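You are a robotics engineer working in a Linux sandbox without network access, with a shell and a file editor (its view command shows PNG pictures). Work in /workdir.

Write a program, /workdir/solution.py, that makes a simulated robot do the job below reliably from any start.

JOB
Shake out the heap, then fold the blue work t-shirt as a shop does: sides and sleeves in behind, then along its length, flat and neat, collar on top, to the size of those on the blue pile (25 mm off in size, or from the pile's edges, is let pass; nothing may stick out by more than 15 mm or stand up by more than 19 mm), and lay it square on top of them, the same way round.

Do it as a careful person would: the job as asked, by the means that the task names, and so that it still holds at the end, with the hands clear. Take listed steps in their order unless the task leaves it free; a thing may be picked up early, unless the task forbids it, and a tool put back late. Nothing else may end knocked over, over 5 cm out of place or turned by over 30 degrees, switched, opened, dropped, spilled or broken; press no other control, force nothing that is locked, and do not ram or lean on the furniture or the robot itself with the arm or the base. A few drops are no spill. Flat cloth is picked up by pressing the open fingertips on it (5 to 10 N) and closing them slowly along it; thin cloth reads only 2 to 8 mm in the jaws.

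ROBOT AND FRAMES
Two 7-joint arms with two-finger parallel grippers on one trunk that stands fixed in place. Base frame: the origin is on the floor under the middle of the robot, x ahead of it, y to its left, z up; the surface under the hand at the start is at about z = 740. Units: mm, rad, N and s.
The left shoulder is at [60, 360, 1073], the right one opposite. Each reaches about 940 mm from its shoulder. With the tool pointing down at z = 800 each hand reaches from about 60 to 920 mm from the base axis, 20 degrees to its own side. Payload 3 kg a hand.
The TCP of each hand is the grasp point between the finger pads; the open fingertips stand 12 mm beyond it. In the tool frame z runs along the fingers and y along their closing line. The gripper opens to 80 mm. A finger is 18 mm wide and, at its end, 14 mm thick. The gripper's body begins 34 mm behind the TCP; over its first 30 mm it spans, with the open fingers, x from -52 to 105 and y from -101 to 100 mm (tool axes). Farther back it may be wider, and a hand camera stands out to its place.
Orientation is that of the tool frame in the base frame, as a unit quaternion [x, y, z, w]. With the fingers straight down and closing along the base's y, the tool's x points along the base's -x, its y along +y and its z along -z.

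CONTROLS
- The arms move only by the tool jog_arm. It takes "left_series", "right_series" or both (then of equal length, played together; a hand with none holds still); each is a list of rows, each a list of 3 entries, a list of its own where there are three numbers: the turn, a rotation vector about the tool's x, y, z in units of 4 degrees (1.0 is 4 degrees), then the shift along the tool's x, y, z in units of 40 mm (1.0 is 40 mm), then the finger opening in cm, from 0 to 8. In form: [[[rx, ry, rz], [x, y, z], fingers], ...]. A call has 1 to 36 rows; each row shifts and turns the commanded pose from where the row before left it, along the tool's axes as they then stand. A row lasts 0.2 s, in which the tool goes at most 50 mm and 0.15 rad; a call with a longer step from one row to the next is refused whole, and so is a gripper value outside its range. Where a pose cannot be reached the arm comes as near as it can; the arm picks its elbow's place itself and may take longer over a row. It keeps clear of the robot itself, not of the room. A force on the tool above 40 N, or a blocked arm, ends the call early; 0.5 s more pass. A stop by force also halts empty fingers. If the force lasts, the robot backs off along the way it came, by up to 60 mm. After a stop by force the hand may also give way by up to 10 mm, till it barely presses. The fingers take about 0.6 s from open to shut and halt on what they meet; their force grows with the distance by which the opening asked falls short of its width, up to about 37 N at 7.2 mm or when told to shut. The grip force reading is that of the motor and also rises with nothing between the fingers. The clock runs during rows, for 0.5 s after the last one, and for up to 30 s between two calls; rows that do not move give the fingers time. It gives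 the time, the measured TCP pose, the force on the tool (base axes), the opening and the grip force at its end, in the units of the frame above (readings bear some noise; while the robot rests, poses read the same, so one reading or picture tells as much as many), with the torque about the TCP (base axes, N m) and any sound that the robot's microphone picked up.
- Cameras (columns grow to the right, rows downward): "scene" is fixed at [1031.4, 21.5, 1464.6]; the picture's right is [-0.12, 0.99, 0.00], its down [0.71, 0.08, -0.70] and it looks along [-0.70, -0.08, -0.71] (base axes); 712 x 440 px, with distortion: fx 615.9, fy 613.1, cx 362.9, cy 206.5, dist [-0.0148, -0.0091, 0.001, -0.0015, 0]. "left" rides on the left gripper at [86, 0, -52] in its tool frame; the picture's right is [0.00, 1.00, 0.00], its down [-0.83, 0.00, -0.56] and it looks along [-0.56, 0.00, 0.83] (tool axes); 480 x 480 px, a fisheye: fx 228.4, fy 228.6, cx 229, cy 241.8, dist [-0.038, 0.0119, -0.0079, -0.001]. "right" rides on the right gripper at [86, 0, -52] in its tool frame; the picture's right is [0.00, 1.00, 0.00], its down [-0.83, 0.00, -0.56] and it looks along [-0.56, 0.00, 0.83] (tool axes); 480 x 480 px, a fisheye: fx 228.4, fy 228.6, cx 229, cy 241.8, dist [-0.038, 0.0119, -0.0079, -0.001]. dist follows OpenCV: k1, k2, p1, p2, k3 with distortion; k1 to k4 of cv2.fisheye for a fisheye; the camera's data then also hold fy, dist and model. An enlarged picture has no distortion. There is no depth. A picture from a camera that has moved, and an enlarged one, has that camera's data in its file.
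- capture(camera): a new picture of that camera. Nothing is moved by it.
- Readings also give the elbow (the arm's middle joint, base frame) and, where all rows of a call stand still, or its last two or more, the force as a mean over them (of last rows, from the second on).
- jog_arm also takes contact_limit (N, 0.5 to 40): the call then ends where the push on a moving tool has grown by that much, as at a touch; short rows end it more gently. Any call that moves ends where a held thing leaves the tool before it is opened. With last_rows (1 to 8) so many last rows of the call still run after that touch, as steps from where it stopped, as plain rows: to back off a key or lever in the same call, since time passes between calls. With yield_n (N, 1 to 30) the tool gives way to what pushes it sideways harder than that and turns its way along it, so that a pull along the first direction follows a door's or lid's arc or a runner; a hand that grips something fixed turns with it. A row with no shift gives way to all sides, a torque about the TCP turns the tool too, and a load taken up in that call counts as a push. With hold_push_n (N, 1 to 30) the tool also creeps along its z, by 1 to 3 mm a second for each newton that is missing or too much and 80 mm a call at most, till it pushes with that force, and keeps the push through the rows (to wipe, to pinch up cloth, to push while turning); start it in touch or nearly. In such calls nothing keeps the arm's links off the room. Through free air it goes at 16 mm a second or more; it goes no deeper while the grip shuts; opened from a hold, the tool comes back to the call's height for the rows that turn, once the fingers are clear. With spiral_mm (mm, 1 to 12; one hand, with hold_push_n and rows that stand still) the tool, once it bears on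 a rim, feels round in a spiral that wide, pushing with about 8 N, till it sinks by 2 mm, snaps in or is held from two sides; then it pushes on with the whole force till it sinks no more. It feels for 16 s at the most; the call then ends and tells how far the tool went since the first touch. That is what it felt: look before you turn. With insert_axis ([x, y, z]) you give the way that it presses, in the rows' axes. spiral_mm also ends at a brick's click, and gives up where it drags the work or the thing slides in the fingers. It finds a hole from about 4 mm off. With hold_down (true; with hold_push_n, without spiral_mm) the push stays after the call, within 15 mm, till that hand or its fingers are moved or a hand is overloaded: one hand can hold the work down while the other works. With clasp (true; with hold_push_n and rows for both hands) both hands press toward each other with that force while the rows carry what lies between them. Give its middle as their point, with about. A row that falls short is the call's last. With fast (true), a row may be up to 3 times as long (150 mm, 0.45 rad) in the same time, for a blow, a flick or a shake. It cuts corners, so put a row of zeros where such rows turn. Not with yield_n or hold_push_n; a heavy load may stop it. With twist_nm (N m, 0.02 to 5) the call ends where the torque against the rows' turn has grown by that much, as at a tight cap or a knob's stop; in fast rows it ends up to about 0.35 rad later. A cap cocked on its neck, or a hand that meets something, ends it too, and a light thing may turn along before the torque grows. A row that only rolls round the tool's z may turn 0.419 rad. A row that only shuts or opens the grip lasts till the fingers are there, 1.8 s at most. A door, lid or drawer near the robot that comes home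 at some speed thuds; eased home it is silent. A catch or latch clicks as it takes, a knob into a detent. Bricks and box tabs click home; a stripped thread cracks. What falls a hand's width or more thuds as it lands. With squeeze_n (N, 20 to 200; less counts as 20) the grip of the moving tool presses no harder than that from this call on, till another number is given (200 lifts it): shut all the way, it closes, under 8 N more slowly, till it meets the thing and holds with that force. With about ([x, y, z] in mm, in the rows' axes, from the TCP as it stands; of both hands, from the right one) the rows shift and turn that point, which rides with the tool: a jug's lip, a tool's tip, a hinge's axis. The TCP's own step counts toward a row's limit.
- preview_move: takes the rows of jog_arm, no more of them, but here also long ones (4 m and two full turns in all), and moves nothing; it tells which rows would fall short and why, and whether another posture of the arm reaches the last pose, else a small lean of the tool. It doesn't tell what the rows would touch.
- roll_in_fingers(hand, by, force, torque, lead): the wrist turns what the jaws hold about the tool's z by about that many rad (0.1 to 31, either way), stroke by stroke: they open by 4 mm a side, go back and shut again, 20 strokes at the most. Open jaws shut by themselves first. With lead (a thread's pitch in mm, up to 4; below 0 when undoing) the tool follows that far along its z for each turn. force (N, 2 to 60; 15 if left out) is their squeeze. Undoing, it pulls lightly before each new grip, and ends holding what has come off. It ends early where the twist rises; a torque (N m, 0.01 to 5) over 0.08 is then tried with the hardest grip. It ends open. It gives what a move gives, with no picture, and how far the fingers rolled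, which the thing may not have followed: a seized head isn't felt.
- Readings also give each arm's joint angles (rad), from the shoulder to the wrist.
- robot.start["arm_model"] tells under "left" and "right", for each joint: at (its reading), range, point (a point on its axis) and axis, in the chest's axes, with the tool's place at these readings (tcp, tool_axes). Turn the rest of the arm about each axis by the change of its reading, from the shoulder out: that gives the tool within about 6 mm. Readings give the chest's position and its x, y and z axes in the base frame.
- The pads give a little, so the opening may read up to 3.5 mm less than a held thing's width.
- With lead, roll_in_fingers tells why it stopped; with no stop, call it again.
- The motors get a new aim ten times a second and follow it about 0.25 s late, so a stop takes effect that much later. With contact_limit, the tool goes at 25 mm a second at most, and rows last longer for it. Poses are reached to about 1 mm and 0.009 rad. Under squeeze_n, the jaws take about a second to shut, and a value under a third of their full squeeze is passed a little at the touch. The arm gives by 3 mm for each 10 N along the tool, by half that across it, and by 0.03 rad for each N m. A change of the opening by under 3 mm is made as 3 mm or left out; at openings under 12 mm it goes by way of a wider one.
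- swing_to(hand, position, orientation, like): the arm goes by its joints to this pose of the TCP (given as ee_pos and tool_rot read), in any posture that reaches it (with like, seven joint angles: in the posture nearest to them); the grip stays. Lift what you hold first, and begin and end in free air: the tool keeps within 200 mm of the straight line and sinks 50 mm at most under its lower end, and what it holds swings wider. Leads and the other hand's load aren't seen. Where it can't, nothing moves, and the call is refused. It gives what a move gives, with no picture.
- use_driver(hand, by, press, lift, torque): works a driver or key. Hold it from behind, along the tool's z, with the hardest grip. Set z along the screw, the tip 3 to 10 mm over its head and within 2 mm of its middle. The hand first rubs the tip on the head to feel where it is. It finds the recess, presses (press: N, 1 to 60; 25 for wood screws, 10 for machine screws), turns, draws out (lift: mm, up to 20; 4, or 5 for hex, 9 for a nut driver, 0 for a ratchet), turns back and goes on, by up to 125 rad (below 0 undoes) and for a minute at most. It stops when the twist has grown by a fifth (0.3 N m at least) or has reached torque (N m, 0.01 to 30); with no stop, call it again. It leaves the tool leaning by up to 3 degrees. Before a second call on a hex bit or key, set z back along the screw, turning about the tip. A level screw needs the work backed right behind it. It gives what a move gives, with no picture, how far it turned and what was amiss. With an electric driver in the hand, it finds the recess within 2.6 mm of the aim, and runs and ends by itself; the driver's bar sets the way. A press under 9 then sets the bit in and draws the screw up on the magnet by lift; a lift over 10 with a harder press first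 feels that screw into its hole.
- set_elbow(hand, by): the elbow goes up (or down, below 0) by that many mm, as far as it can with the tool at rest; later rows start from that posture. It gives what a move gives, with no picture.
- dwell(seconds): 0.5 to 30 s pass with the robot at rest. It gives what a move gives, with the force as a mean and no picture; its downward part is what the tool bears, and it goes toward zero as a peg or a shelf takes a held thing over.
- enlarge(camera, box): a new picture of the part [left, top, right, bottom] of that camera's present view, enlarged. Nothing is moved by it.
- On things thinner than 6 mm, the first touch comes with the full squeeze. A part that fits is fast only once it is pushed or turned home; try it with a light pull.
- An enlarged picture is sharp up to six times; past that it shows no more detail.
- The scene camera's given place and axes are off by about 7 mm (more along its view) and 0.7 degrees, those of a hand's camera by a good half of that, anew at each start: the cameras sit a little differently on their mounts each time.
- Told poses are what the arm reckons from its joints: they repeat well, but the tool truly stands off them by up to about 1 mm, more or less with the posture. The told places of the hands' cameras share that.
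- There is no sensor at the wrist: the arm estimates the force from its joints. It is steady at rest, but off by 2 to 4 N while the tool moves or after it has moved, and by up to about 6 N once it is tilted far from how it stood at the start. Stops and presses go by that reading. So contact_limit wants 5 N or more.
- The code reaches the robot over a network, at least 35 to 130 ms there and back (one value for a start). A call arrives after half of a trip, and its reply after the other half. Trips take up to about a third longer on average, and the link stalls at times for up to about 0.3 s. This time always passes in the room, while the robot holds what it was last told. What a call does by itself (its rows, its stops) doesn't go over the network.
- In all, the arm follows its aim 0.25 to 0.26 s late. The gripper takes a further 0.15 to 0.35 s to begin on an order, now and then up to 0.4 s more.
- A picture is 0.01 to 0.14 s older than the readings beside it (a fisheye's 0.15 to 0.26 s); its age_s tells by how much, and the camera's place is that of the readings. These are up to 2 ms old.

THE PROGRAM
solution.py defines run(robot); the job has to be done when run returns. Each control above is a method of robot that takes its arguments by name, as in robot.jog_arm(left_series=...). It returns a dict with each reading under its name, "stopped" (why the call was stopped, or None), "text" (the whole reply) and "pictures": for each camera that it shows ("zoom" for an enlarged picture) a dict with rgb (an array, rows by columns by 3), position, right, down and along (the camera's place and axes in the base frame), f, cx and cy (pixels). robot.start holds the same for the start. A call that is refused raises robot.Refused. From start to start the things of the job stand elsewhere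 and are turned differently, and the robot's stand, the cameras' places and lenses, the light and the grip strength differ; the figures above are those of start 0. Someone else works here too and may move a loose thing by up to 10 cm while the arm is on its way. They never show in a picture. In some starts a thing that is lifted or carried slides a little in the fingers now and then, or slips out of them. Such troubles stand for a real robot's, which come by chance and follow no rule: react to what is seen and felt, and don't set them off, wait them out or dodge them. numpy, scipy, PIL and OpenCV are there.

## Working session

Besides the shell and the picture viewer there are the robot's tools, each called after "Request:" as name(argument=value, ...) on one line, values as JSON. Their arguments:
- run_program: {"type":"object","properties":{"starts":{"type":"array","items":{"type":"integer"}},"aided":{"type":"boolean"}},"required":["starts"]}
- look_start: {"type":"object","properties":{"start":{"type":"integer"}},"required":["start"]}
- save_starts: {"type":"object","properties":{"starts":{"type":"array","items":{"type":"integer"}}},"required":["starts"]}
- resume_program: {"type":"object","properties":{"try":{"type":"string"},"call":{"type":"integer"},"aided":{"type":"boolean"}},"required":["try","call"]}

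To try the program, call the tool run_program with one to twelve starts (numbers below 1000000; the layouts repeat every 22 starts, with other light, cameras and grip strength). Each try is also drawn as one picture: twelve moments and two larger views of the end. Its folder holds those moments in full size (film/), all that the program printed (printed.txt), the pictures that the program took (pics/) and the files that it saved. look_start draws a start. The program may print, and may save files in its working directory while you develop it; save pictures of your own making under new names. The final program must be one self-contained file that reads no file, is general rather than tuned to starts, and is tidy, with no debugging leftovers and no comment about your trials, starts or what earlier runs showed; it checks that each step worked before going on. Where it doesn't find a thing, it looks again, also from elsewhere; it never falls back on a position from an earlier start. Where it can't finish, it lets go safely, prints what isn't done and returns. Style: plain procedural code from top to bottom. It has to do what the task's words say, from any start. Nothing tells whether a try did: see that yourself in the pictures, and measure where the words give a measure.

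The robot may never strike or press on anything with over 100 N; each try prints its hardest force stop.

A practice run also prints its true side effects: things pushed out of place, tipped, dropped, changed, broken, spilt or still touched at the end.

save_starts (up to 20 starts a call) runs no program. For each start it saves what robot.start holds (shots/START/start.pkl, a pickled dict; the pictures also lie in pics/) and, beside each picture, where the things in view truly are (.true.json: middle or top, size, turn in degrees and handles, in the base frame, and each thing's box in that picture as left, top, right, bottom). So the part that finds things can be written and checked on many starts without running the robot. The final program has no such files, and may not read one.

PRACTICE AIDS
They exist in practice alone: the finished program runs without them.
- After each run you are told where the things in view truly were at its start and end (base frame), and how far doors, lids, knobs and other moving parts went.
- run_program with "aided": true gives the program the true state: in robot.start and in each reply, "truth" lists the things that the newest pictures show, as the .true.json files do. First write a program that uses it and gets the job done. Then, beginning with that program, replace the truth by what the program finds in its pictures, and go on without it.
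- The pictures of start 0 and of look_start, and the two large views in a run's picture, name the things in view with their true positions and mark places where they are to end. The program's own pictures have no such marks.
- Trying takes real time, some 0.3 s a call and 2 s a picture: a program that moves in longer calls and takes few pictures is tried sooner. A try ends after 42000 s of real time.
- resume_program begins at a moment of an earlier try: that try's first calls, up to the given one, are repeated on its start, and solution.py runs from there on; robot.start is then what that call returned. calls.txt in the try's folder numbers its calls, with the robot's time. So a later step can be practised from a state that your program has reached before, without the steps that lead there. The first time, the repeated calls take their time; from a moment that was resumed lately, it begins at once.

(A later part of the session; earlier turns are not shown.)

Request:
run_program(starts=[4,5,8,0,12,13,14,15,16,17,18,19], aided=true)

```text
start 4: the program ran to its end; ended at 123 s after 65 calls; force stops 2, the hardest at 75 N; side effects: tee shirt on the floor; tee board was pushed out of place; picture: runs/022_start4/film.png
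truly, at the start (base frame, mm): blue work t-shirt middle [607.0, -131.0, 784.0], its own corners (two of the hem, then the upper outer ends) [[598.0, -37.0, 744.0], [627.0, -142.0, 742.0], [478.0, -53.0, 752.0], [667.0, -62.0, 741.0]], the middle of its top edge [577.0, -243.0, 744.0], 12% lying open
truly, at the end (base frame, mm): blue work t-shirt middle [621.0, 253.0, 17.0], its own corners (two of the hem, then the upper outer ends) [[723.0, 45.0, 3.0], [560.0, 77.0, 10.0], [599.0, 499.0, 3.0], [789.0, 81.0, 19.0]], the middle of its top edge [685.0, 369.0, 2.0], 31% lying open; folded blue t-shirt middle [579.0, -789.0, 757.0], turned -93.0 degrees; shirt board middle [569.0, -787.0, 744.0], turned -92.0 degrees; folded blue t-shirt middle [562.0, -791.0, 777.0], turned -91.0 degrees

start 5: the program ran to its end; ended at 63 s after 38 calls; force stops 0; side effects: tee shirt on the floor; picture: runs/022_start5/film.png
truly, at the start (base frame, mm): blue work t-shirt middle [496.0, 8.0, 784.0], its own corners (two of the hem, then the upper outer ends) [[475.0, 101.0, 744.0], [517.0, 0.0, 742.0], [358.0, 71.0, 752.0], [547.0, 84.0, 741.0]], the middle of its top edge [479.0, -106.0, 744.0], 12% lying open
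truly, at the end (base frame, mm): blue work t-shirt middle [512.0, 398.0, 18.0], its own corners (two of the hem, then the upper outer ends) [[576.0, 228.0, 2.0], [436.0, 232.0, 7.0], [507.0, 655.0, 1.0], [666.0, 210.0, 7.0]], the middle of its top edge [566.0, 488.0, 8.0], 32% lying open

start 8: the program ran to its end; ended at 121 s after 68 calls; force stops 1, the hardest at 40 N; side effects: tee shirt on the floor; picture: runs/022_start8/film.png
truly, at the start (base frame, mm): blue work t-shirt middle [673.0, 89.0, 784.0], its own corners (two of the hem, then the upper outer ends) [[627.0, 173.0, 744.0], [695.0, 87.0, 742.0], [523.0, 111.0, 752.0], [701.0, 176.0, 741.0]], the middle of its top edge [689.0, -25.0, 744.0], 12% lying open
truly, at the end (base frame, mm): folded blue t-shirt middle [634.0, -618.0, 777.0], turned -95.0 degrees; folded blue t-shirt middle [650.0, -621.0, 757.0], turned -98.0 degrees; shirt board middle [641.0, -614.0, 744.0], turned -97.0 degrees

start 0: the program ran to its end; ended at 123 s after 68 calls; force stops 0; side effects: tee shirt on the floor; picture: runs/022_start0/film.png
truly, at the start (base frame, mm): blue work t-shirt middle [649.0, -9.0, 784.0], its own corners (two of the hem, then the upper outer ends) [[631.0, 84.0, 744.0], [669.0, -18.0, 742.0], [513.0, 58.0, 752.0], [702.0, 65.0, 741.0]], the middle of its top edge [628.0, -123.0, 744.0], 12% lying open
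truly, at the end (base frame, mm): blue work t-shirt middle [666.0, 361.0, 21.0], its own corners (two of the hem, then the upper outer ends) [[777.0, 161.0, 5.0], [630.0, 197.0, 7.0], [602.0, 423.0, 46.0], [729.0, 155.0, 34.0]], the middle of its top edge [739.0, 506.0, 2.0], 25% lying open; folded blue t-shirt middle [630.0, -713.0, 777.0], turned -82.0 degrees; folded blue t-shirt middle [644.0, -699.0, 757.0], turned -85.0 degrees; shirt board middle [636.0, -708.0, 744.0], turned -83.0 degrees

start 12: the program ran to its end; ended at 117 s after 66 calls; force stops 2, the hardest at 63 N; side effects: tee shirt on the floor; tee board was pushed out of place; picture: runs/022_start12/film.png
truly, at the start (base frame, mm): blue work t-shirt middle [588.0, -65.0, 784.0], its own corners (two of the hem, then the upper outer ends) [[561.0, 26.0, 745.0], [609.0, -72.0, 742.0], [446.0, -11.0, 752.0], [634.0, 14.0, 741.0]], the middle of its top edge [577.0, -180.0, 744.0], 12% lying open
truly, at the end (base frame, mm): blue work t-shirt middle [588.0, 285.0, 19.0], its own corners (two of the hem, then the upper outer ends) [[641.0, 151.0, 1.0], [462.0, 116.0, 6.0], [567.0, 555.0, 17.0], [739.0, 78.0, 11.0]], the middle of its top edge [645.0, 370.0, 2.0], 33% lying open; folded blue t-shirt middle [583.0, -649.0, 757.0], turned -84.0 degrees; shirt board middle [575.0, -659.0, 744.0], turned -82.0 degrees; folded blue t-shirt middle [569.0, -664.0, 777.0], turned -81.0 degrees

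start 13: the program ran to its end; ended at 56 s after 38 calls; force stops 0; side effects: tee shirt on the floor; picture: runs/022_start13/film.png
truly, at the start (base frame, mm): blue work t-shirt middle [493.0, 9.0, 784.0], its own corners (two of the hem, then the upper outer ends) [[479.0, 103.0, 744.0], [513.0, -1.0, 742.0], [360.0, 81.0, 752.0], [549.0, 81.0, 741.0]], the middle of its top edge [468.0, -104.0, 744.0], 12% lying open
truly, at the end (base frame, mm):

start 14: the program ran to its end; ended at 57 s after 38 calls; force stops 0; side effects: tee shirt on the floor; picture: runs/022_start14/film.png
truly, at the start (base frame, mm): blue work t-shirt middle [524.0, 99.0, 784.0], its own corners (two of the hem, then the upper outer ends) [[522.0, 194.0, 744.0], [542.0, 87.0, 742.0], [402.0, 188.0, 752.0], [589.0, 163.0, 741.0]], the middle of its top edge [484.0, -10.0, 744.0], 12% lying open
truly, at the end (base frame, mm):

start 15: the program ran to its end; ended at 63 s after 38 calls; force stops 0; side effects: tee shirt on the floor; picture: runs/022_start15/film.png
truly, at the start (base frame, mm): blue work t-shirt middle [579.0, -17.0, 784.0], its own corners (two of the hem, then the upper outer ends) [[566.0, 77.0, 744.0], [599.0, -27.0, 742.0], [447.0, 57.0, 752.0], [636.0, 54.0, 741.0]], the middle of its top edge [552.0, -130.0, 744.0], 12% lying open
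truly, at the end (base frame, mm): blue work t-shirt middle [581.0, 290.0, 20.0], its own corners (two of the hem, then the upper outer ends) [[647.0, 109.0, 2.0], [546.0, 130.0, 3.0], [543.0, 524.0, 23.0], [719.0, 81.0, 10.0]], the middle of its top edge [642.0, 382.0, 6.0], 28% lying open

start 16: the program ran to its end; ended at 119 s after 67 calls; force stops 0; side effects: tee shirt on the floor; picture: runs/022_start16/film.png
truly, at the start (base frame, mm): blue work t-shirt middle [675.0, 2.0, 784.0], its own corners (two of the hem, then the upper outer ends) [[701.0, 94.0, 744.0], [689.0, -15.0, 742.0], [583.0, 122.0, 752.0], [756.0, 45.0, 741.0]], the middle of its top edge [606.0, -91.0, 744.0], 12% lying open
truly, at the end (base frame, mm): blue work t-shirt middle [721.0, 362.0, 17.0], its own corners (two of the hem, then the upper outer ends) [[692.0, 262.0, 15.0], [659.0, 261.0, 29.0], [574.0, 259.0, 7.0], [691.0, 590.0, 10.0]], the middle of its top edge [606.0, 297.0, 38.0], 29% lying open; folded blue t-shirt middle [625.0, -682.0, 777.0], turned -94.0 degrees; folded blue t-shirt middle [642.0, -684.0, 757.0], turned -96.0 degrees; shirt board middle [632.0, -679.0, 744.0], turned -95.0 degrees

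start 17: the program ran to its end; ended at 59 s after 39 calls; force stops 1, the hardest at 40 N; side effects: tee shirt on the floor; picture: runs/022_start17/film.png
truly, at the start (base frame, mm): blue work t-shirt middle [535.0, 73.0, 784.0], its own corners (two of the hem, then the upper outer ends) [[506.0, 164.0, 744.0], [556.0, 67.0, 742.0], [392.0, 123.0, 752.0], [579.0, 153.0, 741.0]], the middle of its top edge [529.0, -42.0, 744.0], 12% lying open
truly, at the end (base frame, mm): blue work t-shirt middle [527.0, 379.0, 18.0], its own corners (two of the hem, then the upper outer ends) [[563.0, 230.0, 1.0], [439.0, 240.0, 19.0], [552.0, 650.0, 4.0], [704.0, 211.0, 2.0]], the middle of its top edge [586.0, 438.0, 2.0], 31% lying open

start 18: the program ran to its end; ended at 63 s after 39 calls; force stops 1, the hardest at 40 N; side effects: tee shirt on the floor; picture: runs/022_start18/film.png
truly, at the start (base frame, mm): blue work t-shirt middle [532.0, -8.0, 784.0], its own corners (two of the hem, then the upper outer ends) [[505.0, 83.0, 744.0], [553.0, -15.0, 742.0], [390.0, 44.0, 752.0], [578.0, 71.0, 741.0]], the middle of its top edge [524.0, -123.0, 744.0], 12% lying open
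truly, at the end (base frame, mm): blue work t-shirt middle [516.0, 328.0, 18.0], its own corners (two of the hem, then the upper outer ends) [[549.0, 189.0, 2.0], [351.0, 156.0, 13.0], [534.0, 595.0, 7.0], [705.0, 165.0, 9.0]], the middle of its top edge [596.0, 408.0, 2.0], 33% lying open

start 19: the program ran to its end; ended at 59 s after 39 calls; force stops 1, the hardest at 40 N; side effects: tee shirt on the floor; picture: runs/022_start19/film.png
truly, at the start (base frame, mm): blue work t-shirt middle [543.0, -5.0, 784.0], its own corners (two of the hem, then the upper outer ends) [[504.0, 81.0, 744.0], [565.0, -9.0, 742.0], [396.0, 27.0, 752.0], [578.0, 80.0, 741.0]], the middle of its top edge [551.0, -121.0, 744.0], 12% lying open
truly, at the end (base frame, mm): blue work t-shirt middle [533.0, 287.0, 17.0], its own corners (two of the hem, then the upper outer ends) [[538.0, 142.0, 2.0], [368.0, 162.0, 2.0], [610.0, 517.0, 6.0], [736.0, 118.0, 7.0]], the middle of its top edge [601.0, 318.0, 5.0], 32% lying open
```

```bash
cd /workdir && for s in 4 5 8 0 12 13 14 15 16 17 18 19; do echo "== $s $(grep -h '\[survey' runs/022_start$s/log.txt | sed 's/ own.*//;s/.*near/near/') $(grep -h '\[pile' runs/022_start$s/log.txt | head -1 | sed 's/.*true/true/;s/ own.*//')"; grep -h '!!\|pushed' runs/022_start$s/log.txt | sed 's/ own .*//;s/(the readings.*//' | cut -c1-470; done
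```

```text
== 4 near=344.0 left=80.0 pile_left=-702.1 true=[([550, -863, 777], 1.0), ([567, -857, 757], -1.0), ([556, -859, 744], 0.0)]
   jog t=27.6 rows=0 | l [704, 9, 753] err=[0, 0, -4] 0.1deg F=[0, 1, 2] w=22.3 q=[0.3, 1.1, 0.3, 1.3, -0.4, 0.8, -0.9] | r [821, -491, 752] err=[1, -2, -5] 0.2deg F=[0, 2, 2] w=22.3 q=[-0.1, 1.2, -0.1, 1.0, 0.1, 0.9, -1.8] !! stopped in row 5 (left hand): the force on the tool passed its limit at 40 N 
[pushed] t=83.5 wall=214 off=[26.2, -3.3] yaw=11.3 home_yaw=1.4
   jog t=122.6 rows=21 | r [560, -614, 754] err=[-6, 56, -1] 3.7deg F=[-1, 0, 3] w=79.6 q=[-2.6, -1.0, 2.3, 2.1, 1.0, 0.5, 0.6] !! stopped in row 19 (right hand): the force on the tool passed its limit at 75 N 
!! SETBACK stopped in row 19 (right hand): the force on the tool passed its limit at 75 N 
== 5 near=242.0 left=236.0 pile_left=-500.7 true=[([465, -664, 777], 2.0), ([482, -658, 757], -1.0), ([472, -660, 744], 0.0)]
   jog t=63.2 rows=6 | r [326, -107, 874] err=[-234, 373, -178] 8.8deg F=[-2, 1, 0] w=29.9 q=[0.7, -0.1, 0.1, 2.9, -0.0, 0.2, 0.8]  !! right hand out of reach, approached as far as the arm can: row 1 (row 1: the arm would meet the other arm; short by 78.0 mm and 0.035 rad)
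!! SETBACK the right hand did not get to where it was sent
== 8 near=380.0 left=274.0 pile_left=-433.5 true=[([624, -615, 777], -6.0), ([640, -617, 757], -9.0), ([631, -612, 744], -8.0)]
   jog t=28.8 rows=0 | l [741, 228, 752] err=[1, -1, -5] 0.2deg F=[0, 0, 1] w=22.7 q=[-0.1, 0.9, 0.3, 1.5, -0.4, 0.7, -1.2] | r [826, -268, 752] err=[1, 1, -5] 0.0deg F=[1, 1, 1] w=22.7 q=[0.1, 1.2, 0.0, 1.0, -0.0, 0.9, -1.4] !! stopped in row 5 (left hand): the force on the tool passed its limit at 40 N 
[pushed] t=81.3 wall=213 off=[9.7, -8.3] yaw=15.5 home_yaw=-6.3
[pushed] t=120.7 wall=249 off=[8.9, -2.6] yaw=-5.1 home_yaw=-6.3
== 0 near=384.0 left=172.0 pile_left=-532.4 true=[([619, -714, 777], 7.0), ([634, -700, 757], 5.0), ([625, -709, 744], 6.0)]
[pushed] t=80.8 wall=205 off=[8.9, -4.1] yaw=26.5 home_yaw=6.9
[pushed] t=122.6 wall=243 off=[11.1, 0.3] yaw=7.5 home_yaw=6.9
== 12 near=344.0 left=132.0 pile_left=-592.3 true=[([572, -765, 777], 5.0), ([587, -755, 757], 2.0), ([578, -761, 744], 4.0)]
   jog t=24.9 rows=0 | l [704, 86, 752] err=[1, -1, -5] 0.2deg F=[1, 0, 0] w=33.2 q=[0.1, 1.0, 0.3, 1.5, -0.4, 0.7, -1.0] | r [828, -412, 752] err=[0, -1, -5] 0.3deg F=[1, 1, 1] w=34.0 q=[-0.0, 1.2, -0.1, 1.0, 0.1, 0.9, -1.7] !! stopped in row 4 (left hand): the force on the tool passed its limit at 40 N 
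[pushed] t=81.2 wall=201 off=[6.0, -9.1] yaw=16.6 home_yaw=4.3
   jog t=116.8 rows=21 | r [540, -490, 754] err=[-19, 81, -1] 4.5deg F=[-1, -2, 2] w=80.0 q=[-2.4, -0.8, 2.4, 2.3, 0.8, 0.3, 0.8] !! stopped in row 17 (right hand): the force on the tool passed its limit at 63 N 
!! SETBACK stopped in row 17 (right hand): the force on the tool passed its limit at 63 N 
== 13 near=244.0 left=228.0 pile_left=-519.1 true=[([469, -703, 777], 6.0), ([484, -690, 757], 4.0), ([475, -698, 744], 5.0)]
   jog t=56.1 rows=6 | r [326, -112, 868] err=[-234, 368, -184] 7.6deg F=[0, 0, -2] w=30.1 q=[0.6, -0.1, 0.2, 2.9, -0.0, 0.2, 0.8]  !! right hand out of reach, approached as far as the arm can: row 1 (row 1: the arm would meet the other arm; short by 84.0 mm and 0.052 rad)
!! SETBACK the right hand did not get to where it was sent
== 14 near=242.0 left=226.0 pile_left=-489.3 true=[([462, -658, 777], 4.0), ([477, -649, 757], 2.0), ([468, -654, 744], 3.0)]
   jog t=56.7 rows=6 | r [326, -108, 928] err=[-234, 372, -124] 10.3deg F=[1, -2, 2] w=29.9 q=[0.6, -0.4, 0.2, 2.9, 0.1, 0.4, 0.7]  !! right hand out of reach, approached as far as the arm can: row 1 (row 1: the arm would meet the other arm; short by 25.0 mm and 0.017 rad)
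!! SETBACK the right hand did not get to where it was sent
== 15 near=288.0 left=130.0 pile_left=-682.0 true=[([520, -843, 777], 0.0), ([538, -839, 757], -2.0), ([527, -839, 744], -1.0)]
   jog t=62.6 rows=6 | r [325, -103, 878] err=[-235, 377, -174] 10.2deg F=[-1, 1, -3] w=30.0 q=[1.0, -0.2, -0.3, 2.9, -0.3, 0.2, 1.0]  !! right hand out of reach, approached as far as the arm can: row 1 (row 1: the arm would meet the other arm; short by 74.0 mm and 0.035 rad)
!! SETBACK the right hand did not get to where it was sent
== 16 near=386.0 left=230.0 pile_left=-506.6 true=[([614, -681, 777], -4.0), ([630, -684, 757], -7.0), ([621, -678, 744], -6.0)]
[pushed] t=79.0 wall=212 off=[7.5, -8.0] yaw=17.0 home_yaw=-4.8
[pushed] t=118.9 wall=248 off=[11.0, -1.6] yaw=-4.1 home_yaw=-4.8
== 17 near=244.0 left=228.0 pile_left=-557.5 true=[([471, -731, 777], -3.0), ([488, -732, 757], -6.0), ([478, -727, 744], -5.0)]
   jog t=26.8 rows=0 | l [654, 156, 752] err=[0, 1, -5] 0.2deg F=[-4, -1, 2] w=10.8 q=[0.0, 0.8, 0.3, 1.9, -0.4, 0.6, -1.0] | r [776, -342, 752] err=[-1, 1, -5] 0.2deg F=[-2, 0, 2] w=16.8 q=[0.1, 1.0, -0.0, 1.4, 0.1, 0.7, -1.6] !! stopped in row 6 (right hand): the force on the tool passed its limit at 40 N 
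   jog t=59.3 rows=6 | r [326, -89, 893] err=[-234, 391, -159] 13.5deg F=[-1, 0, -1] w=29.9 q=[1.2, -0.2, -0.5, 2.9, -0.6, 0.2, 1.2]  !! right hand out of reach, approached as far as the arm can: row 1 (row 1: the arm would meet the other arm; short by 59.0 mm and 0.017 rad)
!! SETBACK the right hand did not get to where it was sent
== 18 near=238.0 left=184.0 pile_left=-592.5 true=[([471, -766, 777], -4.0), ([488, -768, 757], -7.0), ([478, -762, 744], -5.0)]
   jog t=25.9 rows=0 | l [653, 116, 752] err=[0, 0, -5] 0.2deg F=[0, 1, 1] w=22.4 q=[0.1, 0.8, 0.3, 1.8, -0.4, 0.6, -1.0] | r [777, -382, 752] err=[0, 1, -5] 0.1deg F=[0, 2, 0] w=22.8 q=[0.1, 1.0, -0.1, 1.4, 0.1, 0.8, -1.7] !! stopped in row 5 (right hand): the force on the tool passed its limit at 40 N 
   jog t=62.8 rows=6 | r [326, -88, 866] err=[-234, 392, -186] 13.2deg F=[1, 4, -1] w=30.0 q=[1.4, -0.1, -0.7, 2.9, -0.6, 0.1, 1.3]  !! right hand out of reach, approached as far as the arm can: row 1 (row 1: the arm would meet the other arm; short by 86.0 mm and 0.035 rad)
!! SETBACK the right hand did not get to where it was sent
== 19 near=244.0 left=122.0 pile_left=-663.2 true=[([462, -836, 777], -4.0), ([479, -839, 757], -7.0), ([469, -833, 744], -6.0)]
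   jog t=25.2 rows=0 | l [654, 48, 752] err=[1, -1, -5] 0.3deg F=[1, 1, 2] w=33.9 q=[0.2, 0.9, 0.3, 1.7, -0.4, 0.7, -0.9] | r [778, -448, 752] err=[0, 0, -5] 0.0deg F=[0, 1, 0] w=33.8 q=[-0.0, 1.0, -0.1, 1.4, 0.1, 0.8, -1.8] !! stopped in row 4 (right hand): the force on the tool passed its limit at 40 N 
   jog t=58.7 rows=6 | r [326, -111, 873] err=[-234, 369, -179] 7.3deg F=[0, 1, 0] w=30.1 q=[0.7, -0.1, 0.1, 2.9, -0.0, 0.2, 0.8]  !! right hand out of reach, approached as far as the arm can: row 1 (row 1: the arm would meet the other arm; short by 79.0 mm and 0.052 rad)
!! SETBACK the right hand did not get to where it was sent
```

```bash
cd /workdir && for s in 4 12 0; do echo == $s; awk '/\[packet/{f=1} f' runs/022_start$s/log.txt | sed 's/ own .*//;s/(the readings.*//;s/ wall=[0-9]*//;s/, /,/g;s/   jog//' | cut -c1-300; done
```

```text
== 4
[packet] t=66.1 size=[354.0,276.0] widths=[276.0,276.0,276.0,276.0,276.0,276.0,276.0,276.0] ends=[328.0,326.0] up=-90.0
 t=67.8 rows=4 | l [479,300,1083] err=[-1,0,1] 0.2deg F=[1,0,0] w=79.6 q=[-0.6,-0.5,0.7,2.4,0.3,1.1,-0.1] 
 t=69.8 rows=6 | r [619,-863,1089] err=[0,0,0] 0.2deg F=[1,0,-2] w=80.0 q=[-0.7,0.7,0.0,1.0,-0.2,1.4,-0.7] 
[pile] t=69.8 centre=[546.0,-864.9] yaw=1.5 size=[338.7,270.4] true=[([550,-863,777],1.0),([567,-857,757],-1.0),([556,-859,744],0.0)]
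 t=72.1 rows=8 | r [432,-1059,910] err=[1,-1,1] 0.4deg F=[1,1,1] w=80.0 q=[-1.2,1.0,0.3,1.0,-0.2,1.1,-2.6] 
 t=73.4 rows=4 | r [431,-1058,770] err=[0,0,0] 0.5deg F=[1,1,0] w=80.0 q=[-1.2,1.2,0.2,1.0,-0.2,0.9,-2.6] 
 t=74.6 rows=1 | r [431,-1058,756] err=[0,1,1] 0.6deg F=[1,1,4] w=80.0 q=[-1.2,1.2,0.2,1.0,-0.2,0.9,-2.6] 
 t=79.9 rows=23 | r [538,-625,755] err=[2,0,0] 0.6deg F=[0,0,-2] w=80.0 q=[-0.9,0.6,0.3,2.1,-0.3,0.5,-2.1] 
 t=81.2 rows=3 | r [537,-625,928] err=[2,0,-1] 0.5deg F=[2,0,0] w=80.0 q=[-1.0,0.2,0.5,2.2,-0.1,0.8,-2.2] 
 t=83.5 rows=9 | r [570,-434,1090] err=[-1,0,1] 0.2deg F=[0,-1,-1] w=80.0 q=[-0.7,0.0,0.6,2.0,-0.0,1.4,-0.1] 
[pile] t=83.5 centre=[523.9,-437.3] yaw=11.3 size=[339.0,270.3] true=[([531,-437,777],11.0),([545,-423,757],9.0),([537,-431,744],10.0)]
[pushed] t=83.5 off=[26.2,-3.3] yaw=11.3 home_yaw=1.4
 t=86.6 rows=9 | l [379,-153,762] err=[2,1,0] 0.4deg F=[0,4,8] w=63.0 q=[-1.2,-1.0,2.3,1.9,0.6,0.7,0.8] | r [597,-152,762] err=[0,-1,0] 0.3deg F=[0,0,-1] w=64.0 q=[-0.2,0.7,0.5,2.0,-0.3,0.5,0.5] 
 t=89.7 rows=0 | l [380,-152,756] err=[4,1,-6] 0.4deg F=[-4,2,9] w=0.0 q=[-1.2,-1.0,2.3,1.9,0.6,0.7,0.8] | r [596,-150,755] err=[-1,2,-7] 0.5deg F=[-1,-2,7] w=0.0 q=[-0.2,0.8,0.5,2.0,-0.3,0.5,0.5] 
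[pinched] t=89.7
 t=96.5 rows=27 | l [336,-366,1119] err=[0,-1,-4] 0.3deg F=[0,0,0] w=0.0 q=[0.7,0.8,0.9,1.2,-0.6,1.2,0.1] | r [383,-578,1120] err=[4,-1,-3] 0.3deg F=[0,-1,0] w=0.0 q=[-0.6,-0.5,-0.0,2.4,0.1,1.3,0.7] 
[over] t=96.5
 t=102.2 rows=21 | l [611,-311,814] err=[1,-1,1] 0.2deg F=[-1,0,-2] w=0.0 q=[0.4,1.5,1.0,0.9,-0.5,0.6,-0.7] | r [650,-522,812] err=[-2,0,-1] 0.5deg F=[0,1,0] w=0.0 q=[-0.3,0.7,0.1,1.7,-0.1,1.0,1.2] 
[down] t=102.2
 t=104.0 rows=4 | l [611,-311,814] err=[1,-1,1] 0.2deg F=[0,0,-2] w=30.0 q=[0.4,1.5,1.0,0.9,-0.5,0.6,-0.7] | r [650,-522,813] err=[-2,0,0] 0.5deg F=[0,1,-1] w=30.0 q=[-0.3,0.7,0.1,1.7,-0.1,1.0,1.2] 
 t=106.3 rows=5 | l [654,-302,934] err=[0,-1,1] 0.5deg F=[-1,-2,-2] w=30.0 q=[0.3,1.3,1.0,0.9,-0.4,0.6,-0.7] | r [696,-513,932] err=[-1,-1,-2] 0.5deg F=[1,-1,-1] w=30.0 q=[-0.3,0.6,0.1,1.5,-0.1,1.3,1.2] 
 t=108.6 rows=7 | l [479,249,1083] err=[-1,-1,1] 0.7deg F=[1,0,0] w=80.0 q=[-0.5,-0.5,0.7,2.4,0.3,1.1,-0.0] 
 t=111.5 rows=8 | r [597,-436,1090] err=[0,1,1] 0.3deg F=[0,0,-2] w=80.0 q=[-0.4,0.1,0.3,1.9,-0.1,1.4,-0.1] 
[pile] t=111.5 centre=[525.8,-437.8] yaw=11.3 size=[340.3,270.7] true=[([531,-437,777],11.0),([545,-423,757],9.0),([537,-431,744],10.0)]
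 t=113.7 rows=7 | r [487,-252,908] err=[-1,-1,-1] 0.6deg F=[1,0,-1] w=80.0 q=[-0.4,-0.0,0.7,2.5,-0.5,0.7,2.1] 
 t=117.2 rows=4 | r [488,-251,770] err=[-1,0,0] 0.2deg F=[-1,0,0] w=80.0 q=[-1.7,-0.7,2.2,2.5,0.8,0.4,1.2] 
 t=118.4 rows=1 | r [488,-251,755] err=[0,0,0] 0.4deg F=[3,1,-1] w=80.0 q=[-1.8,-0.8,2.3,2.5,0.8,0.4,1.2] 
 t=122.6 rows=21 | r [560,-614,754] err=[-6,56,-1] 3.7deg F=[-1,0,3] w=79.6 q=[-2.6,-1.0,2.3,2.1,1.0,0.5,0.6] !! stopped in row 19 (right hand): the force on the tool passed its limit at 75 N 
!! SETBACK stopped in row 19 (right hand): the force on the tool passed its limit at 75 N 
[end] t=122.6 true=[([579,-789,757],-3.0),([562,-791,777],-1.0),([569,-787,744],-2.0)]
== 12
[packet] t=60.4 size=[354.0,276.0] widths=[276.0,276.0,276.0,276.0,276.0,276.0,276.0,276.0] ends=[328.0,326.0] up=-90.0
 t=62.3 rows=3 | l [480,300,1083] err=[0,0,1] 0.4deg F=[1,-3,-2] w=80.0 q=[-0.7,-0.6,0.8,2.4,0.4,1.2,-0.2] 
 t=66.0 rows=0 | r [642,-765,1089] err=[0,0,0] 0.0deg F=[-2,-1,1] w=79.6 q=[-0.5,0.7,-0.1,1.0,-0.1,1.6,-0.6] 
 t=67.2 rows=3 | r [642,-765,1089] err=[0,0,0] 0.1deg F=[-1,-1,1] w=79.6 q=[-0.5,0.7,-0.1,1.0,-0.1,1.6,-0.6] 
[pile] t=67.2 centre=[568.3,-765.2] yaw=4.3 size=[344.8,275.7] true=[([572,-765,777],5.0),([587,-755,757],2.0),([578,-761,744],4.0)]
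 t=69.8 rows=8 | r [548,-957,909] err=[0,0,0] 0.3deg F=[-1,0,2] w=79.6 q=[-1.0,1.0,0.2,1.0,-0.1,1.2,-2.5] 
 t=71.3 rows=4 | r [548,-957,770] err=[0,0,0] 0.3deg F=[-2,-1,0] w=79.6 q=[-1.0,1.2,0.1,1.0,-0.1,1.0,-2.5] 
 t=72.5 rows=1 | r [547,-957,754] err=[-1,0,-1] 0.4deg F=[-1,0,0] w=79.6 q=[-1.0,1.2,0.1,1.0,-0.1,1.0,-2.5] 
 t=77.7 rows=22 | r [558,-589,756] err=[1,-1,1] 0.6deg F=[-2,0,1] w=79.6 q=[-0.7,0.6,0.2,2.1,-0.2,0.5,-2.2] 
 t=78.8 rows=3 | r [558,-589,929] err=[1,-1,0] 0.6deg F=[0,-1,2] w=79.6 q=[-0.8,0.2,0.4,2.2,-0.0,0.8,-2.3] 
 t=81.2 rows=9 | r [573,-401,1090] err=[-2,0,1] 0.4deg F=[-1,-2,0] w=79.6 q=[-0.5,0.0,0.4,2.0,-0.0,1.4,-0.1] 
[pile] t=81.2 centre=[507.8,-410.5] yaw=16.6 size=[346.2,275.4] true=[([513,-409,777],17.0),([524,-401,757],14.0),([518,-403,744],16.0)]
[pushed] t=81.2 off=[6.0,-9.1] yaw=16.6 home_yaw=4.3
 t=83.5 rows=8 | l [377,-106,762] err=[1,1,0] 0.2deg F=[2,1,8] w=63.2 q=[-1.1,-1.0,2.2,2.1,0.8,0.6,0.6] | r [599,-106,762] err=[2,0,0] 0.4deg F=[-2,0,4] w=63.6 q=[-0.1,0.7,0.5,2.0,-0.2,0.5,0.5] 
 t=86.7 rows=0 | l [377,-105,757] err=[0,2,-5] 0.4deg F=[-4,2,9] w=0.0 q=[-1.1,-1.0,2.2,2.0,0.8,0.6,0.6] | r [598,-105,755] err=[0,1,-7] 0.3deg F=[-3,0,6] w=0.0 q=[-0.1,0.8,0.5,2.0,-0.2,0.5,0.5] 
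[pinched] t=86.7
 t=93.7 rows=28 | l [312,-357,1119] err=[0,-1,-4] 0.2deg F=[0,0,0] w=0.0 q=[-1.3,-0.7,2.2,1.3,0.6,1.2,-0.3] | r [374,-563,1120] err=[1,0,-3] 0.4deg F=[-1,-1,-1] w=0.0 q=[-0.4,-0.5,-0.2,2.4,-0.0,1.3,0.7] 
[over] t=93.7
 t=98.9 rows=21 | l [579,-276,814] err=[0,0,1] 0.2deg F=[0,-2,0] w=0.0 q=[-2.0,-1.3,2.5,0.9,1.2,1.1,-0.9] | r [641,-485,813] err=[0,-2,0] 0.2deg F=[-1,-1,1] w=0.0 q=[-0.2,0.6,-0.0,1.8,-0.0,1.0,1.1] 
[down] t=98.9
 t=101.4 rows=4 | l [579,-276,814] err=[0,0,1] 0.3deg F=[-1,-2,0] w=30.0 q=[-2.0,-1.3,2.5,0.9,1.2,1.1,-0.9] | r [641,-486,813] err=[0,-3,0] 0.3deg F=[-1,-2,0] w=30.0 q=[-0.2,0.6,-0.0,1.8,-0.0,1.0,1.1] 
 t=102.8 rows=4 | l [623,-263,933] err=[1,0,0] 0.3deg F=[1,-1,-1] w=30.0 q=[-2.0,-1.2,2.4,0.9,1.2,1.2,-0.9] | r [683,-472,933] err=[-1,-1,0] 0.3deg F=[0,-2,-1] w=30.0 q=[-0.1,0.6,-0.0,1.6,-0.0,1.3,1.1] 
 t=104.9 rows=6 | l [481,250,1081] err=[1,0,-1] 0.3deg F=[1,-2,-3] w=80.0 q=[-1.0,-0.8,1.1,2.4,0.7,1.3,-0.3] 
 t=106.9 rows=7 | r [582,-411,1089] err=[1,0,0] 0.2deg F=[1,0,0] w=80.0 q=[-0.2,0.0,0.1,1.9,-0.0,1.4,-0.1] 
[pile] t=106.9 centre=[508.1,-410.1] yaw=16.4 size=[346.8,275.8] true=[([513,-409,777],17.0),([524,-401,757],14.0),([518,-403,744],16.0)]
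 t=109.0 rows=7 | r [455,-229,909] err=[0,-1,0] 0.4deg F=[2,-2,0] w=80.0 q=[-0.5,-0.1,0.9,2.6,-0.3,0.6,2.0] 
 t=111.8 rows=4 | r [454,-227,770] err=[-1,1,0] 0.2deg F=[-2,-2,0] w=80.0 q=[-1.6,-0.7,2.3,2.6,0.8,0.3,1.3] 
 t=112.9 rows=1 | r [453,-228,755] err=[-1,0,0] 0.1deg F=[-2,-3,-1] w=80.0 q=[-1.7,-0.7,2.3,2.5,0.8,0.3,1.2] 
 t=116.8 rows=21 | r [540,-490,754] err=[-19,81,-1] 4.5deg F=[-1,-2,2] w=80.0 q=[-2.4,-0.8,2.4,2.3,0.8,0.3,0.8] !! stopped in row 17 (right hand): the force on the tool passed its limit at 63 N 
!! SETBACK stopped in row 17 (right hand): the force on the tool passed its limit at 63 N 
[end] t=116.8 true=[([583,-649,757],6.0),([569,-664,777],9.0),([575,-659,744],8.0)]
== 0
[packet] t=61.3 size=[354.0,276.0] widths=[276.0,276.0,276.0,276.0,276.0,276.0,276.0,276.0] ends=[328.0,326.0] up=-90.0
 t=64.3 rows=3 | l [482,300,1082] err=[2,0,0] 0.5deg F=[0,1,-1] w=79.6 q=[-0.8,-0.6,0.8,2.4,0.4,1.2,-0.2] 
 t=66.9 rows=5 | r [688,-715,1089] err=[0,-1,0] 0.2deg F=[-1,-1,0] w=80.0 q=[-0.6,0.7,0.3,1.0,-0.3,1.6,-0.4] 
[pile] t=66.9 centre=[615.4,-714.3] yaw=6.9 size=[349.7,278.3] true=[([619,-714,777],7.0),([634,-700,757],5.0),([625,-709,744],6.0)]
 t=69.9 rows=8 | r [606,-906,909] err=[3,1,0] 0.2deg F=[-1,-2,0] w=80.0 q=[-1.0,1.0,0.4,1.0,-0.3,1.3,-2.4] 
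 t=72.0 rows=4 | r [602,-908,770] err=[-1,-1,0] 0.3deg F=[0,-1,1] w=80.0 q=[-1.0,1.2,0.4,1.0,-0.4,1.0,-2.4] 
 t=73.2 rows=1 | r [602,-908,754] err=[-1,-1,-1] 0.4deg F=[0,0,1] w=80.0 q=[-1.0,1.2,0.4,1.0,-0.4,1.0,-2.4] 
 t=77.1 rows=16 | r [611,-591,755] err=[-2,-1,0] 0.3deg F=[-1,-1,0] w=80.0 q=[-0.9,0.8,0.5,1.9,-0.5,0.6,-2.1] 
 t=78.2 rows=3 | r [611,-593,929] err=[-2,-2,0] 0.1deg F=[0,-2,0] w=80.0 q=[-1.1,0.4,0.7,2.0,-0.3,0.9,-2.3] 
 t=80.8 rows=10 | r [596,-416,1090] err=[-1,1,1] 0.3deg F=[-1,-1,0] w=80.0 q=[-0.7,0.1,0.6,1.9,-0.1,1.4,-0.1] 
[pile] t=80.8 centre=[533.3,-421.4] yaw=26.5 size=[350.1,277.2] true=[([538,-420,777],27.0),([546,-418,757],24.0),([542,-414,744],26.0)]
[pushed] t=80.8 off=[8.9,-4.1] yaw=26.5 home_yaw=6.9
 t=83.9 rows=8 | l [416,-91,764] err=[0,-2,2] 0.3deg F=[1,-1,0] w=64.4 q=[-1.2,-1.0,2.2,2.0,0.8,0.6,0.5] | r [637,-88,762] err=[0,-1,0] 0.3deg F=[0,-1,0] w=64.0 q=[-0.1,0.9,0.6,1.8,-0.4,0.6,0.6] 
 t=87.0 rows=0 | l [419,-90,756] err=[2,0,-6] 0.5deg F=[-3,1,9] w=0.0 q=[-1.2,-1.1,2.2,2.0,0.9,0.6,0.5] | r [637,-88,755] err=[-1,0,-7] 0.2deg F=[-1,-1,6] w=0.0 q=[-0.1,0.9,0.6,1.8,-0.4,0.6,0.6] 
[pinched] t=87.0
 t=93.4 rows=28 | l [332,-402,1119] err=[2,0,-4] 0.4deg F=[-1,0,0] w=0.0 q=[-1.4,-0.9,2.2,1.0,0.7,1.2,-0.1] | r [426,-595,1120] err=[0,0,-3] 0.4deg F=[-1,0,1] w=0.0 q=[-0.6,-0.3,-0.0,2.3,0.0,1.3,0.5] 
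[over] t=93.4
 t=98.4 rows=21 | l [581,-278,814] err=[1,0,1] 0.3deg F=[-1,2,0] w=0.0 q=[-2.0,-1.3,2.5,0.9,1.2,1.0,-0.7] | r [676,-473,812] err=[0,-2,0] 0.3deg F=[-1,-1,2] w=0.0 q=[-0.2,0.7,0.1,1.6,-0.2,1.1,1.0] 
[down] t=98.4
 t=100.2 rows=4 | l [581,-278,815] err=[1,0,2] 0.3deg F=[-1,2,0] w=30.0 q=[-2.0,-1.3,2.5,0.9,1.2,1.0,-0.7] | r [676,-473,813] err=[0,-2,0] 0.3deg F=[-2,-1,2] w=30.0 q=[-0.2,0.7,0.1,1.6,-0.2,1.1,1.0] 
 t=102.3 rows=4 | l [620,-258,935] err=[0,-1,2] 0.4deg F=[-1,1,1] w=30.0 q=[-2.0,-1.1,2.4,0.9,1.1,1.2,-0.7] | r [716,-453,931] err=[0,-2,-2] 0.3deg F=[0,-1,0] w=30.0 q=[-0.2,0.7,0.1,1.4,-0.1,1.3,1.0] 
 t=104.3 rows=6 | l [480,250,1081] err=[0,0,-1] 0.8deg F=[-1,1,-1] w=80.0 q=[-1.0,-0.8,1.0,2.4,0.7,1.3,-0.3] 
 t=107.0 rows=7 | r [607,-421,1089] err=[0,0,0] 0.3deg F=[-1,-2,0] w=80.0 q=[-0.3,0.1,0.2,1.8,-0.0,1.4,-0.1] 
[pile] t=107.0 centre=[533.3,-421.4] yaw=26.4 size=[350.1,277.1] true=[([538,-420,777],27.0),([546,-418,757],24.0),([542,-414,744],26.0)]
 t=109.1 rows=6 | r [448,-252,909] err=[-1,0,0] 0.3deg F=[-2,0,0] w=80.0 q=[-0.7,-0.3,1.0,2.7,-0.2,0.5,1.6] 
 t=111.6 rows=4 | r [448,-252,770] err=[0,0,0] 0.3deg F=[-2,-1,0] w=80.0 q=[-1.5,-0.8,2.2,2.6,1.1,0.4,0.8] 
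 t=112.8 rows=1 | r [448,-251,756] err=[-1,0,0] 0.4deg F=[-1,-1,0] w=80.0 q=[-1.6,-0.8,2.3,2.6,1.2,0.3,0.7] 
 t=116.3 rows=15 | r [597,-519,755] err=[-1,0,0] 0.4deg F=[-2,-1,0] w=80.0 q=[-2.3,-1.1,2.2,2.1,1.1,0.6,0.6] 
 t=117.5 rows=3 | r [598,-520,928] err=[-1,-1,-1] 0.5deg F=[-1,-1,-1] w=80.0 q=[-2.1,-0.9,1.8,2.2,0.8,0.8,0.7] 
 t=121.4 rows=0 | r [688,-714,1089] err=[0,0,0] 0.0deg F=[-1,-1,0] w=80.0 q=[-0.4,0.7,-0.1,1.0,-0.0,1.6,-0.5] 
 t=122.6 rows=3 | r [688,-714,1089] err=[0,0,0] 0.3deg F=[-1,-1,1] w=80.0 q=[-0.4,0.7,-0.1,1.0,-0.0,1.6,-0.5] 
[pile] t=122.6 centre=[625.7,-713.4] yaw=7.5 size=[348.2,277.4] true=[([630,-713,777],8.0),([644,-699,757],5.0),([636,-708,744],7.0)]
[pushed] t=122.6 off=[11.1,0.3] yaw=7.5 home_yaw=6.9
[end] t=122.6 true=[([630,-713,777],8.0),([644,-699,757],5.0),([636,-708,744],7.0)]
```

```bash
cd /workdir && python3 -c "
import kin,numpy as np
print(np.round(kin.AM['right']['range'],2).tolist())"; for s in 4 12 0 5 19; do echo == $s; awk '/\[strip/{f=1} /\[packet/{f=0} f' runs/022_start$s/log.txt | sed 's/ own .*//;s/(the readings.*//;s/ wall=[0-9]*//;s/, /,/g;s/   jog//;s/err=[^ ]* //g;s/F=[^ ]* //g' | grep rows | cut -c1-220; done
```

```text
[[-2.86, 2.86], [-1.73, 1.73], [-2.86, 2.86], [0.1, 3.04], [-2.86, 2.86], [-0.58, 3.12], [-3.65, 2.08]]
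== 4
 t=41.0 rows=3 | l [602,8,952] 0.3deg w=50.2 q=[0.3,0.4,0.2,1.8,0.1,1.0,0.5] 
 t=44.4 rows=10 | r [372,10,761] 0.4deg w=50.0 q=[0.5,0.5,0.3,2.3,-1.2,0.4,1.9] | l [601,12,760] 0.2deg w=50.2 q=[0.4,0.8,0.2,1.8,0.0,0.6,0.5] 
 t=46.8 rows=0 | r [374,10,755] 0.3deg w=0.0 q=[0.6,0.5,0.3,2.3,-1.2,0.4,1.9] | l [601,12,755] 0.6deg w=0.0 q=[0.4,0.8,0.2,1.8,-0.0,0.6,0.5] 
 t=50.2 rows=10 | l [601,243,1077] 0.5deg w=0.0 q=[-0.9,0.2,1.1,1.9,-0.1,1.2,0.3] | r [376,241,1078] 0.2deg w=0.0 q=[0.6,0.4,0.6,1.6,-0.5,1.1,1.4] 
 t=52.4 rows=7 | l [600,30,941] 0.2deg w=0.0 q=[-0.2,0.6,0.9,1.8,-0.5,1.1,0.8] | r [377,30,942] 0.2deg w=0.0 q=[0.4,0.0,0.5,2.5,-0.5,0.5,1.3] 
 t=56.7 rows=8 | l [599,-101,776] 0.2deg w=0.0 q=[0.4,1.2,0.6,1.1,-0.7,1.3,1.0] | r [376,-102,776] 0.3deg w=0.0 q=[1.0,0.5,-0.4,2.8,-0.4,-0.5,1.1] 
 t=58.5 rows=4 | l [600,-101,776] 0.2deg w=30.0 q=[0.4,1.2,0.6,1.1,-0.7,1.3,1.0] | r [376,-102,777] 0.3deg w=30.0 q=[1.0,0.5,-0.4,2.8,-0.4,-0.5,1.1] 
 t=61.9 rows=4 | l [600,-146,865] 0.1deg w=30.0 q=[0.4,1.1,0.7,1.0,-0.7,1.4,1.0] | r [376,-146,866] 0.4deg w=30.0 q=[-0.0,-0.1,0.7,2.9,0.5,0.1,0.2] 
 t=63.8 rows=5 | r [560,-481,1051] 0.3deg w=80.0 q=[-0.5,-0.1,0.2,2.2,0.0,1.0,-0.3] 
 t=66.1 rows=5 | l [560,-22,1054] 0.3deg w=79.6 q=[-0.2,0.6,1.0,1.6,-0.3,1.4,0.9] 
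== 12
 t=38.0 rows=3 | l [600,89,952] 0.5deg w=49.6 q=[0.2,0.3,0.3,1.9,0.1,0.9,0.4] 
 t=40.6 rows=10 | r [374,89,760] 0.3deg w=50.4 q=[0.8,0.6,0.2,2.1,-0.9,0.5,1.8] | l [602,89,760] 0.3deg w=49.6 q=[0.2,0.7,0.2,1.9,0.0,0.6,0.4] 
 t=43.8 rows=0 | r [376,90,755] 0.7deg w=0.0 q=[0.8,0.6,0.2,2.1,-0.9,0.5,1.8] | l [603,90,754] 1.0deg w=0.0 q=[0.3,0.7,0.2,1.9,0.0,0.6,0.4] 
 t=47.5 rows=10 | l [601,288,1077] 0.6deg w=0.0 q=[-1.2,0.4,1.5,2.0,-0.4,1.3,0.4] | r [377,289,1076] 0.8deg w=0.0 q=[0.8,0.5,0.5,1.4,-0.5,1.2,1.4] 
 t=49.6 rows=7 | l [599,76,942] 0.2deg w=0.0 q=[-0.4,0.7,1.1,1.8,-0.6,1.1,0.9] | r [376,75,942] 0.2deg w=0.0 q=[0.6,0.1,0.4,2.3,-0.5,0.6,1.4] 
 t=52.6 rows=8 | l [600,-55,776] 0.4deg w=0.0 q=[0.2,1.1,0.7,1.3,-0.8,1.2,1.1] | r [376,-54,776] 0.1deg w=0.0 q=[1.5,0.7,-0.9,2.6,-1.0,-0.5,1.8] 
 t=55.1 rows=4 | l [600,-54,776] 0.3deg w=30.0 q=[0.2,1.1,0.7,1.3,-0.8,1.2,1.1] | r [376,-54,776] 0.2deg w=30.0 q=[1.4,0.6,-0.8,2.6,-0.9,-0.5,1.7] 
 t=56.9 rows=4 | l [599,-100,866] 0.3deg w=30.0 q=[0.3,1.0,0.8,1.2,-0.7,1.4,1.0] | r [376,-100,866] 0.2deg w=30.0 q=[1.2,0.1,-0.7,2.8,-0.9,-0.1,1.4] 
 t=58.8 rows=6 | r [557,-480,1052] 0.6deg w=79.6 q=[1.2,-0.5,-1.4,2.2,-0.6,1.1,0.2] 
 t=60.4 rows=5 | l [561,26,1052] 0.3deg w=80.0 q=[-0.4,0.6,1.2,1.7,-0.4,1.4,0.9] 
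== 0
 t=38.0 rows=3 | l [642,128,952] 0.4deg w=49.5 q=[0.1,0.4,0.2,1.8,0.1,1.0,0.3] 
 t=40.6 rows=10 | r [413,129,759] 0.2deg w=49.9 q=[0.9,0.7,0.0,2.0,-0.7,0.5,1.6] | l [641,129,760] 0.3deg w=49.5 q=[0.2,0.8,0.2,1.8,0.0,0.6,0.3] 
 t=43.7 rows=0 | r [414,129,756] 0.6deg w=0.0 q=[0.9,0.7,0.0,2.0,-0.7,0.5,1.6] | l [641,128,754] 0.3deg w=0.0 q=[0.2,0.8,0.2,1.8,0.0,0.6,0.3] 
 t=47.4 rows=10 | l [639,305,1079] 0.3deg w=0.0 q=[-1.1,0.5,1.4,1.8,-0.5,1.4,0.4] | r [417,305,1078] 0.6deg w=0.0 q=[1.0,0.6,0.2,1.2,-0.4,1.3,1.3] 
 t=49.6 rows=7 | l [640,94,942] 0.2deg w=0.0 q=[-0.4,0.8,1.1,1.7,-0.7,1.2,0.8] | r [416,94,942] 0.2deg w=0.0 q=[0.8,0.2,0.2,2.2,-0.5,0.6,1.3] 
 t=52.0 rows=8 | l [640,-38,776] 0.3deg w=0.0 q=[0.2,1.2,0.8,1.2,-0.8,1.3,1.0] | r [416,-37,776] 0.3deg w=0.0 q=[1.1,0.6,-0.5,2.5,-0.9,-0.3,1.6] 
 t=53.9 rows=4 | l [640,-38,776] 0.3deg w=30.0 q=[0.2,1.2,0.8,1.2,-0.8,1.3,1.0] | r [416,-37,776] 0.2deg w=30.0 q=[1.1,0.6,-0.5,2.5,-0.9,-0.3,1.6] 
 t=55.6 rows=4 | l [641,-82,866] 0.3deg w=30.0 q=[0.3,1.1,0.8,1.0,-0.8,1.5,1.0] | r [417,-82,865] 0.3deg w=30.0 q=[0.3,0.1,0.1,2.7,-0.8,-0.1,1.3] 
 t=59.7 rows=6 | r [562,-478,1052] 0.3deg w=80.0 q=[-0.6,-0.1,0.4,2.2,0.0,1.0,-0.3] 
 t=61.3 rows=5 | l [600,43,1052] 0.2deg w=79.6 q=[-0.4,0.7,1.2,1.6,-0.5,1.5,0.8] 
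== 5
 t=41.3 rows=3 | l [551,186,951] 0.3deg w=50.0 q=[0.0,0.1,0.3,2.2,0.1,0.8,0.2] 
 t=44.8 rows=10 | r [322,186,759] 0.4deg w=50.0 q=[1.0,0.7,0.2,1.9,-0.7,0.6,1.8] | l [551,189,759] 0.2deg w=50.0 q=[0.1,0.6,0.2,2.2,0.0,0.4,0.2] 
 t=48.0 rows=0 | r [323,187,755] 0.3deg w=0.0 q=[1.0,0.7,0.2,1.9,-0.8,0.6,1.8] | l [550,189,755] 0.3deg w=0.0 q=[0.1,0.6,0.2,2.2,0.0,0.4,0.3] 
 t=51.6 rows=9 | l [549,282,1079] 0.4deg w=0.0 q=[1.2,-0.2,-1.0,2.1,-0.1,1.2,0.3] | r [326,281,1078] 0.7deg w=0.0 q=[1.0,0.4,0.3,1.5,-0.4,1.2,1.4] 
 t=53.9 rows=7 | l [550,69,942] 0.2deg w=0.0 q=[1.3,0.4,-0.8,2.0,0.4,1.0,0.3] | r [326,70,941] 0.2deg w=0.0 q=[0.8,0.0,0.3,2.4,-0.5,0.6,1.4] 
 t=57.8 rows=8 | l [549,-62,776] 0.3deg w=0.0 q=[1.2,1.0,-0.6,1.6,0.4,1.0,0.5] | r [327,-62,775] 0.4deg w=0.0 q=[1.6,0.6,-0.9,2.8,-0.8,-0.6,1.7] 
 t=59.6 rows=4 | l [549,-62,776] 0.3deg w=29.9 q=[1.2,1.0,-0.6,1.6,0.4,1.0,0.5] | r [327,-62,776] 0.5deg w=29.9 q=[1.6,0.6,-0.8,2.8,-0.7,-0.5,1.6] 
 t=62.4 rows=4 | l [550,-108,866] 0.3deg w=29.9 q=[1.2,0.8,-0.5,1.4,0.3,1.2,0.6] | r [326,-107,865] 0.3deg w=29.9 q=[0.6,-0.1,0.1,2.9,-0.1,0.2,0.8] 
 t=63.2 rows=6 | r [326,-107,874] 8.8deg w=29.9 q=[0.7,-0.1,0.1,2.9,-0.0,0.2,0.8]  !! right hand out of reach,approached as far as the arm can: row 1 (row 1: the arm would meet the other arm; short by 78.0 mm and 0.035 r
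== 19
 t=37.2 rows=3 | l [550,51,952] 0.5deg w=50.4 q=[0.3,0.3,0.3,2.1,0.1,0.9,0.5] 
 t=39.9 rows=10 | r [324,50,760] 0.2deg w=49.9 q=[0.6,0.5,0.4,2.3,-1.2,0.5,2.0] | l [552,50,759] 0.4deg w=50.4 q=[0.3,0.7,0.2,2.0,0.0,0.5,0.5] 
 t=42.5 rows=0 | r [326,51,756] 0.3deg w=0.0 q=[0.6,0.6,0.4,2.3,-1.2,0.5,2.0] | l [552,50,754] 0.4deg w=0.0 q=[0.3,0.7,0.2,2.0,0.0,0.5,0.5] 
 t=46.7 rows=10 | l [551,276,1078] 0.2deg w=0.0 q=[1.0,-0.1,-0.8,2.1,-0.1,1.2,0.2] | r [325,275,1078] 0.3deg w=0.0 q=[0.7,0.5,0.7,1.5,-0.6,1.2,1.5] 
 t=49.5 rows=7 | l [549,67,943] 0.2deg w=0.0 q=[1.1,0.3,-0.6,2.0,0.3,1.0,0.3] | r [326,66,942] 0.3deg w=0.0 q=[0.3,0.0,0.7,2.5,-0.5,0.6,1.4] 
 t=53.9 rows=8 | l [550,-68,776] 0.2deg w=0.0 q=[1.1,0.9,-0.5,1.5,0.3,1.0,0.6] | r [326,-67,776] 0.1deg w=0.0 q=[1.4,0.5,-0.6,2.8,-0.4,-0.5,1.3] 
 t=55.9 rows=4 | l [550,-68,776] 0.2deg w=30.1 q=[1.1,0.9,-0.5,1.5,0.3,1.0,0.6] | r [327,-68,776] 0.1deg w=30.1 q=[1.4,0.5,-0.6,2.8,-0.4,-0.5,1.3] 
 t=57.9 rows=4 | l [550,-112,866] 0.1deg w=30.1 q=[1.1,0.8,-0.5,1.4,0.3,1.2,0.6] | r [327,-112,867] 0.3deg w=30.1 q=[0.7,-0.1,0.1,2.9,-0.1,0.2,0.8] 
 t=58.7 rows=6 | r [326,-111,873] 7.3deg w=30.1 q=[0.7,-0.1,0.1,2.9,-0.0,0.2,0.8]  !! right hand out of reach,approached as far as the arm can: row 1 (row 1: the arm would meet the other arm; short by 79.0 mm and 0.052 r
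```

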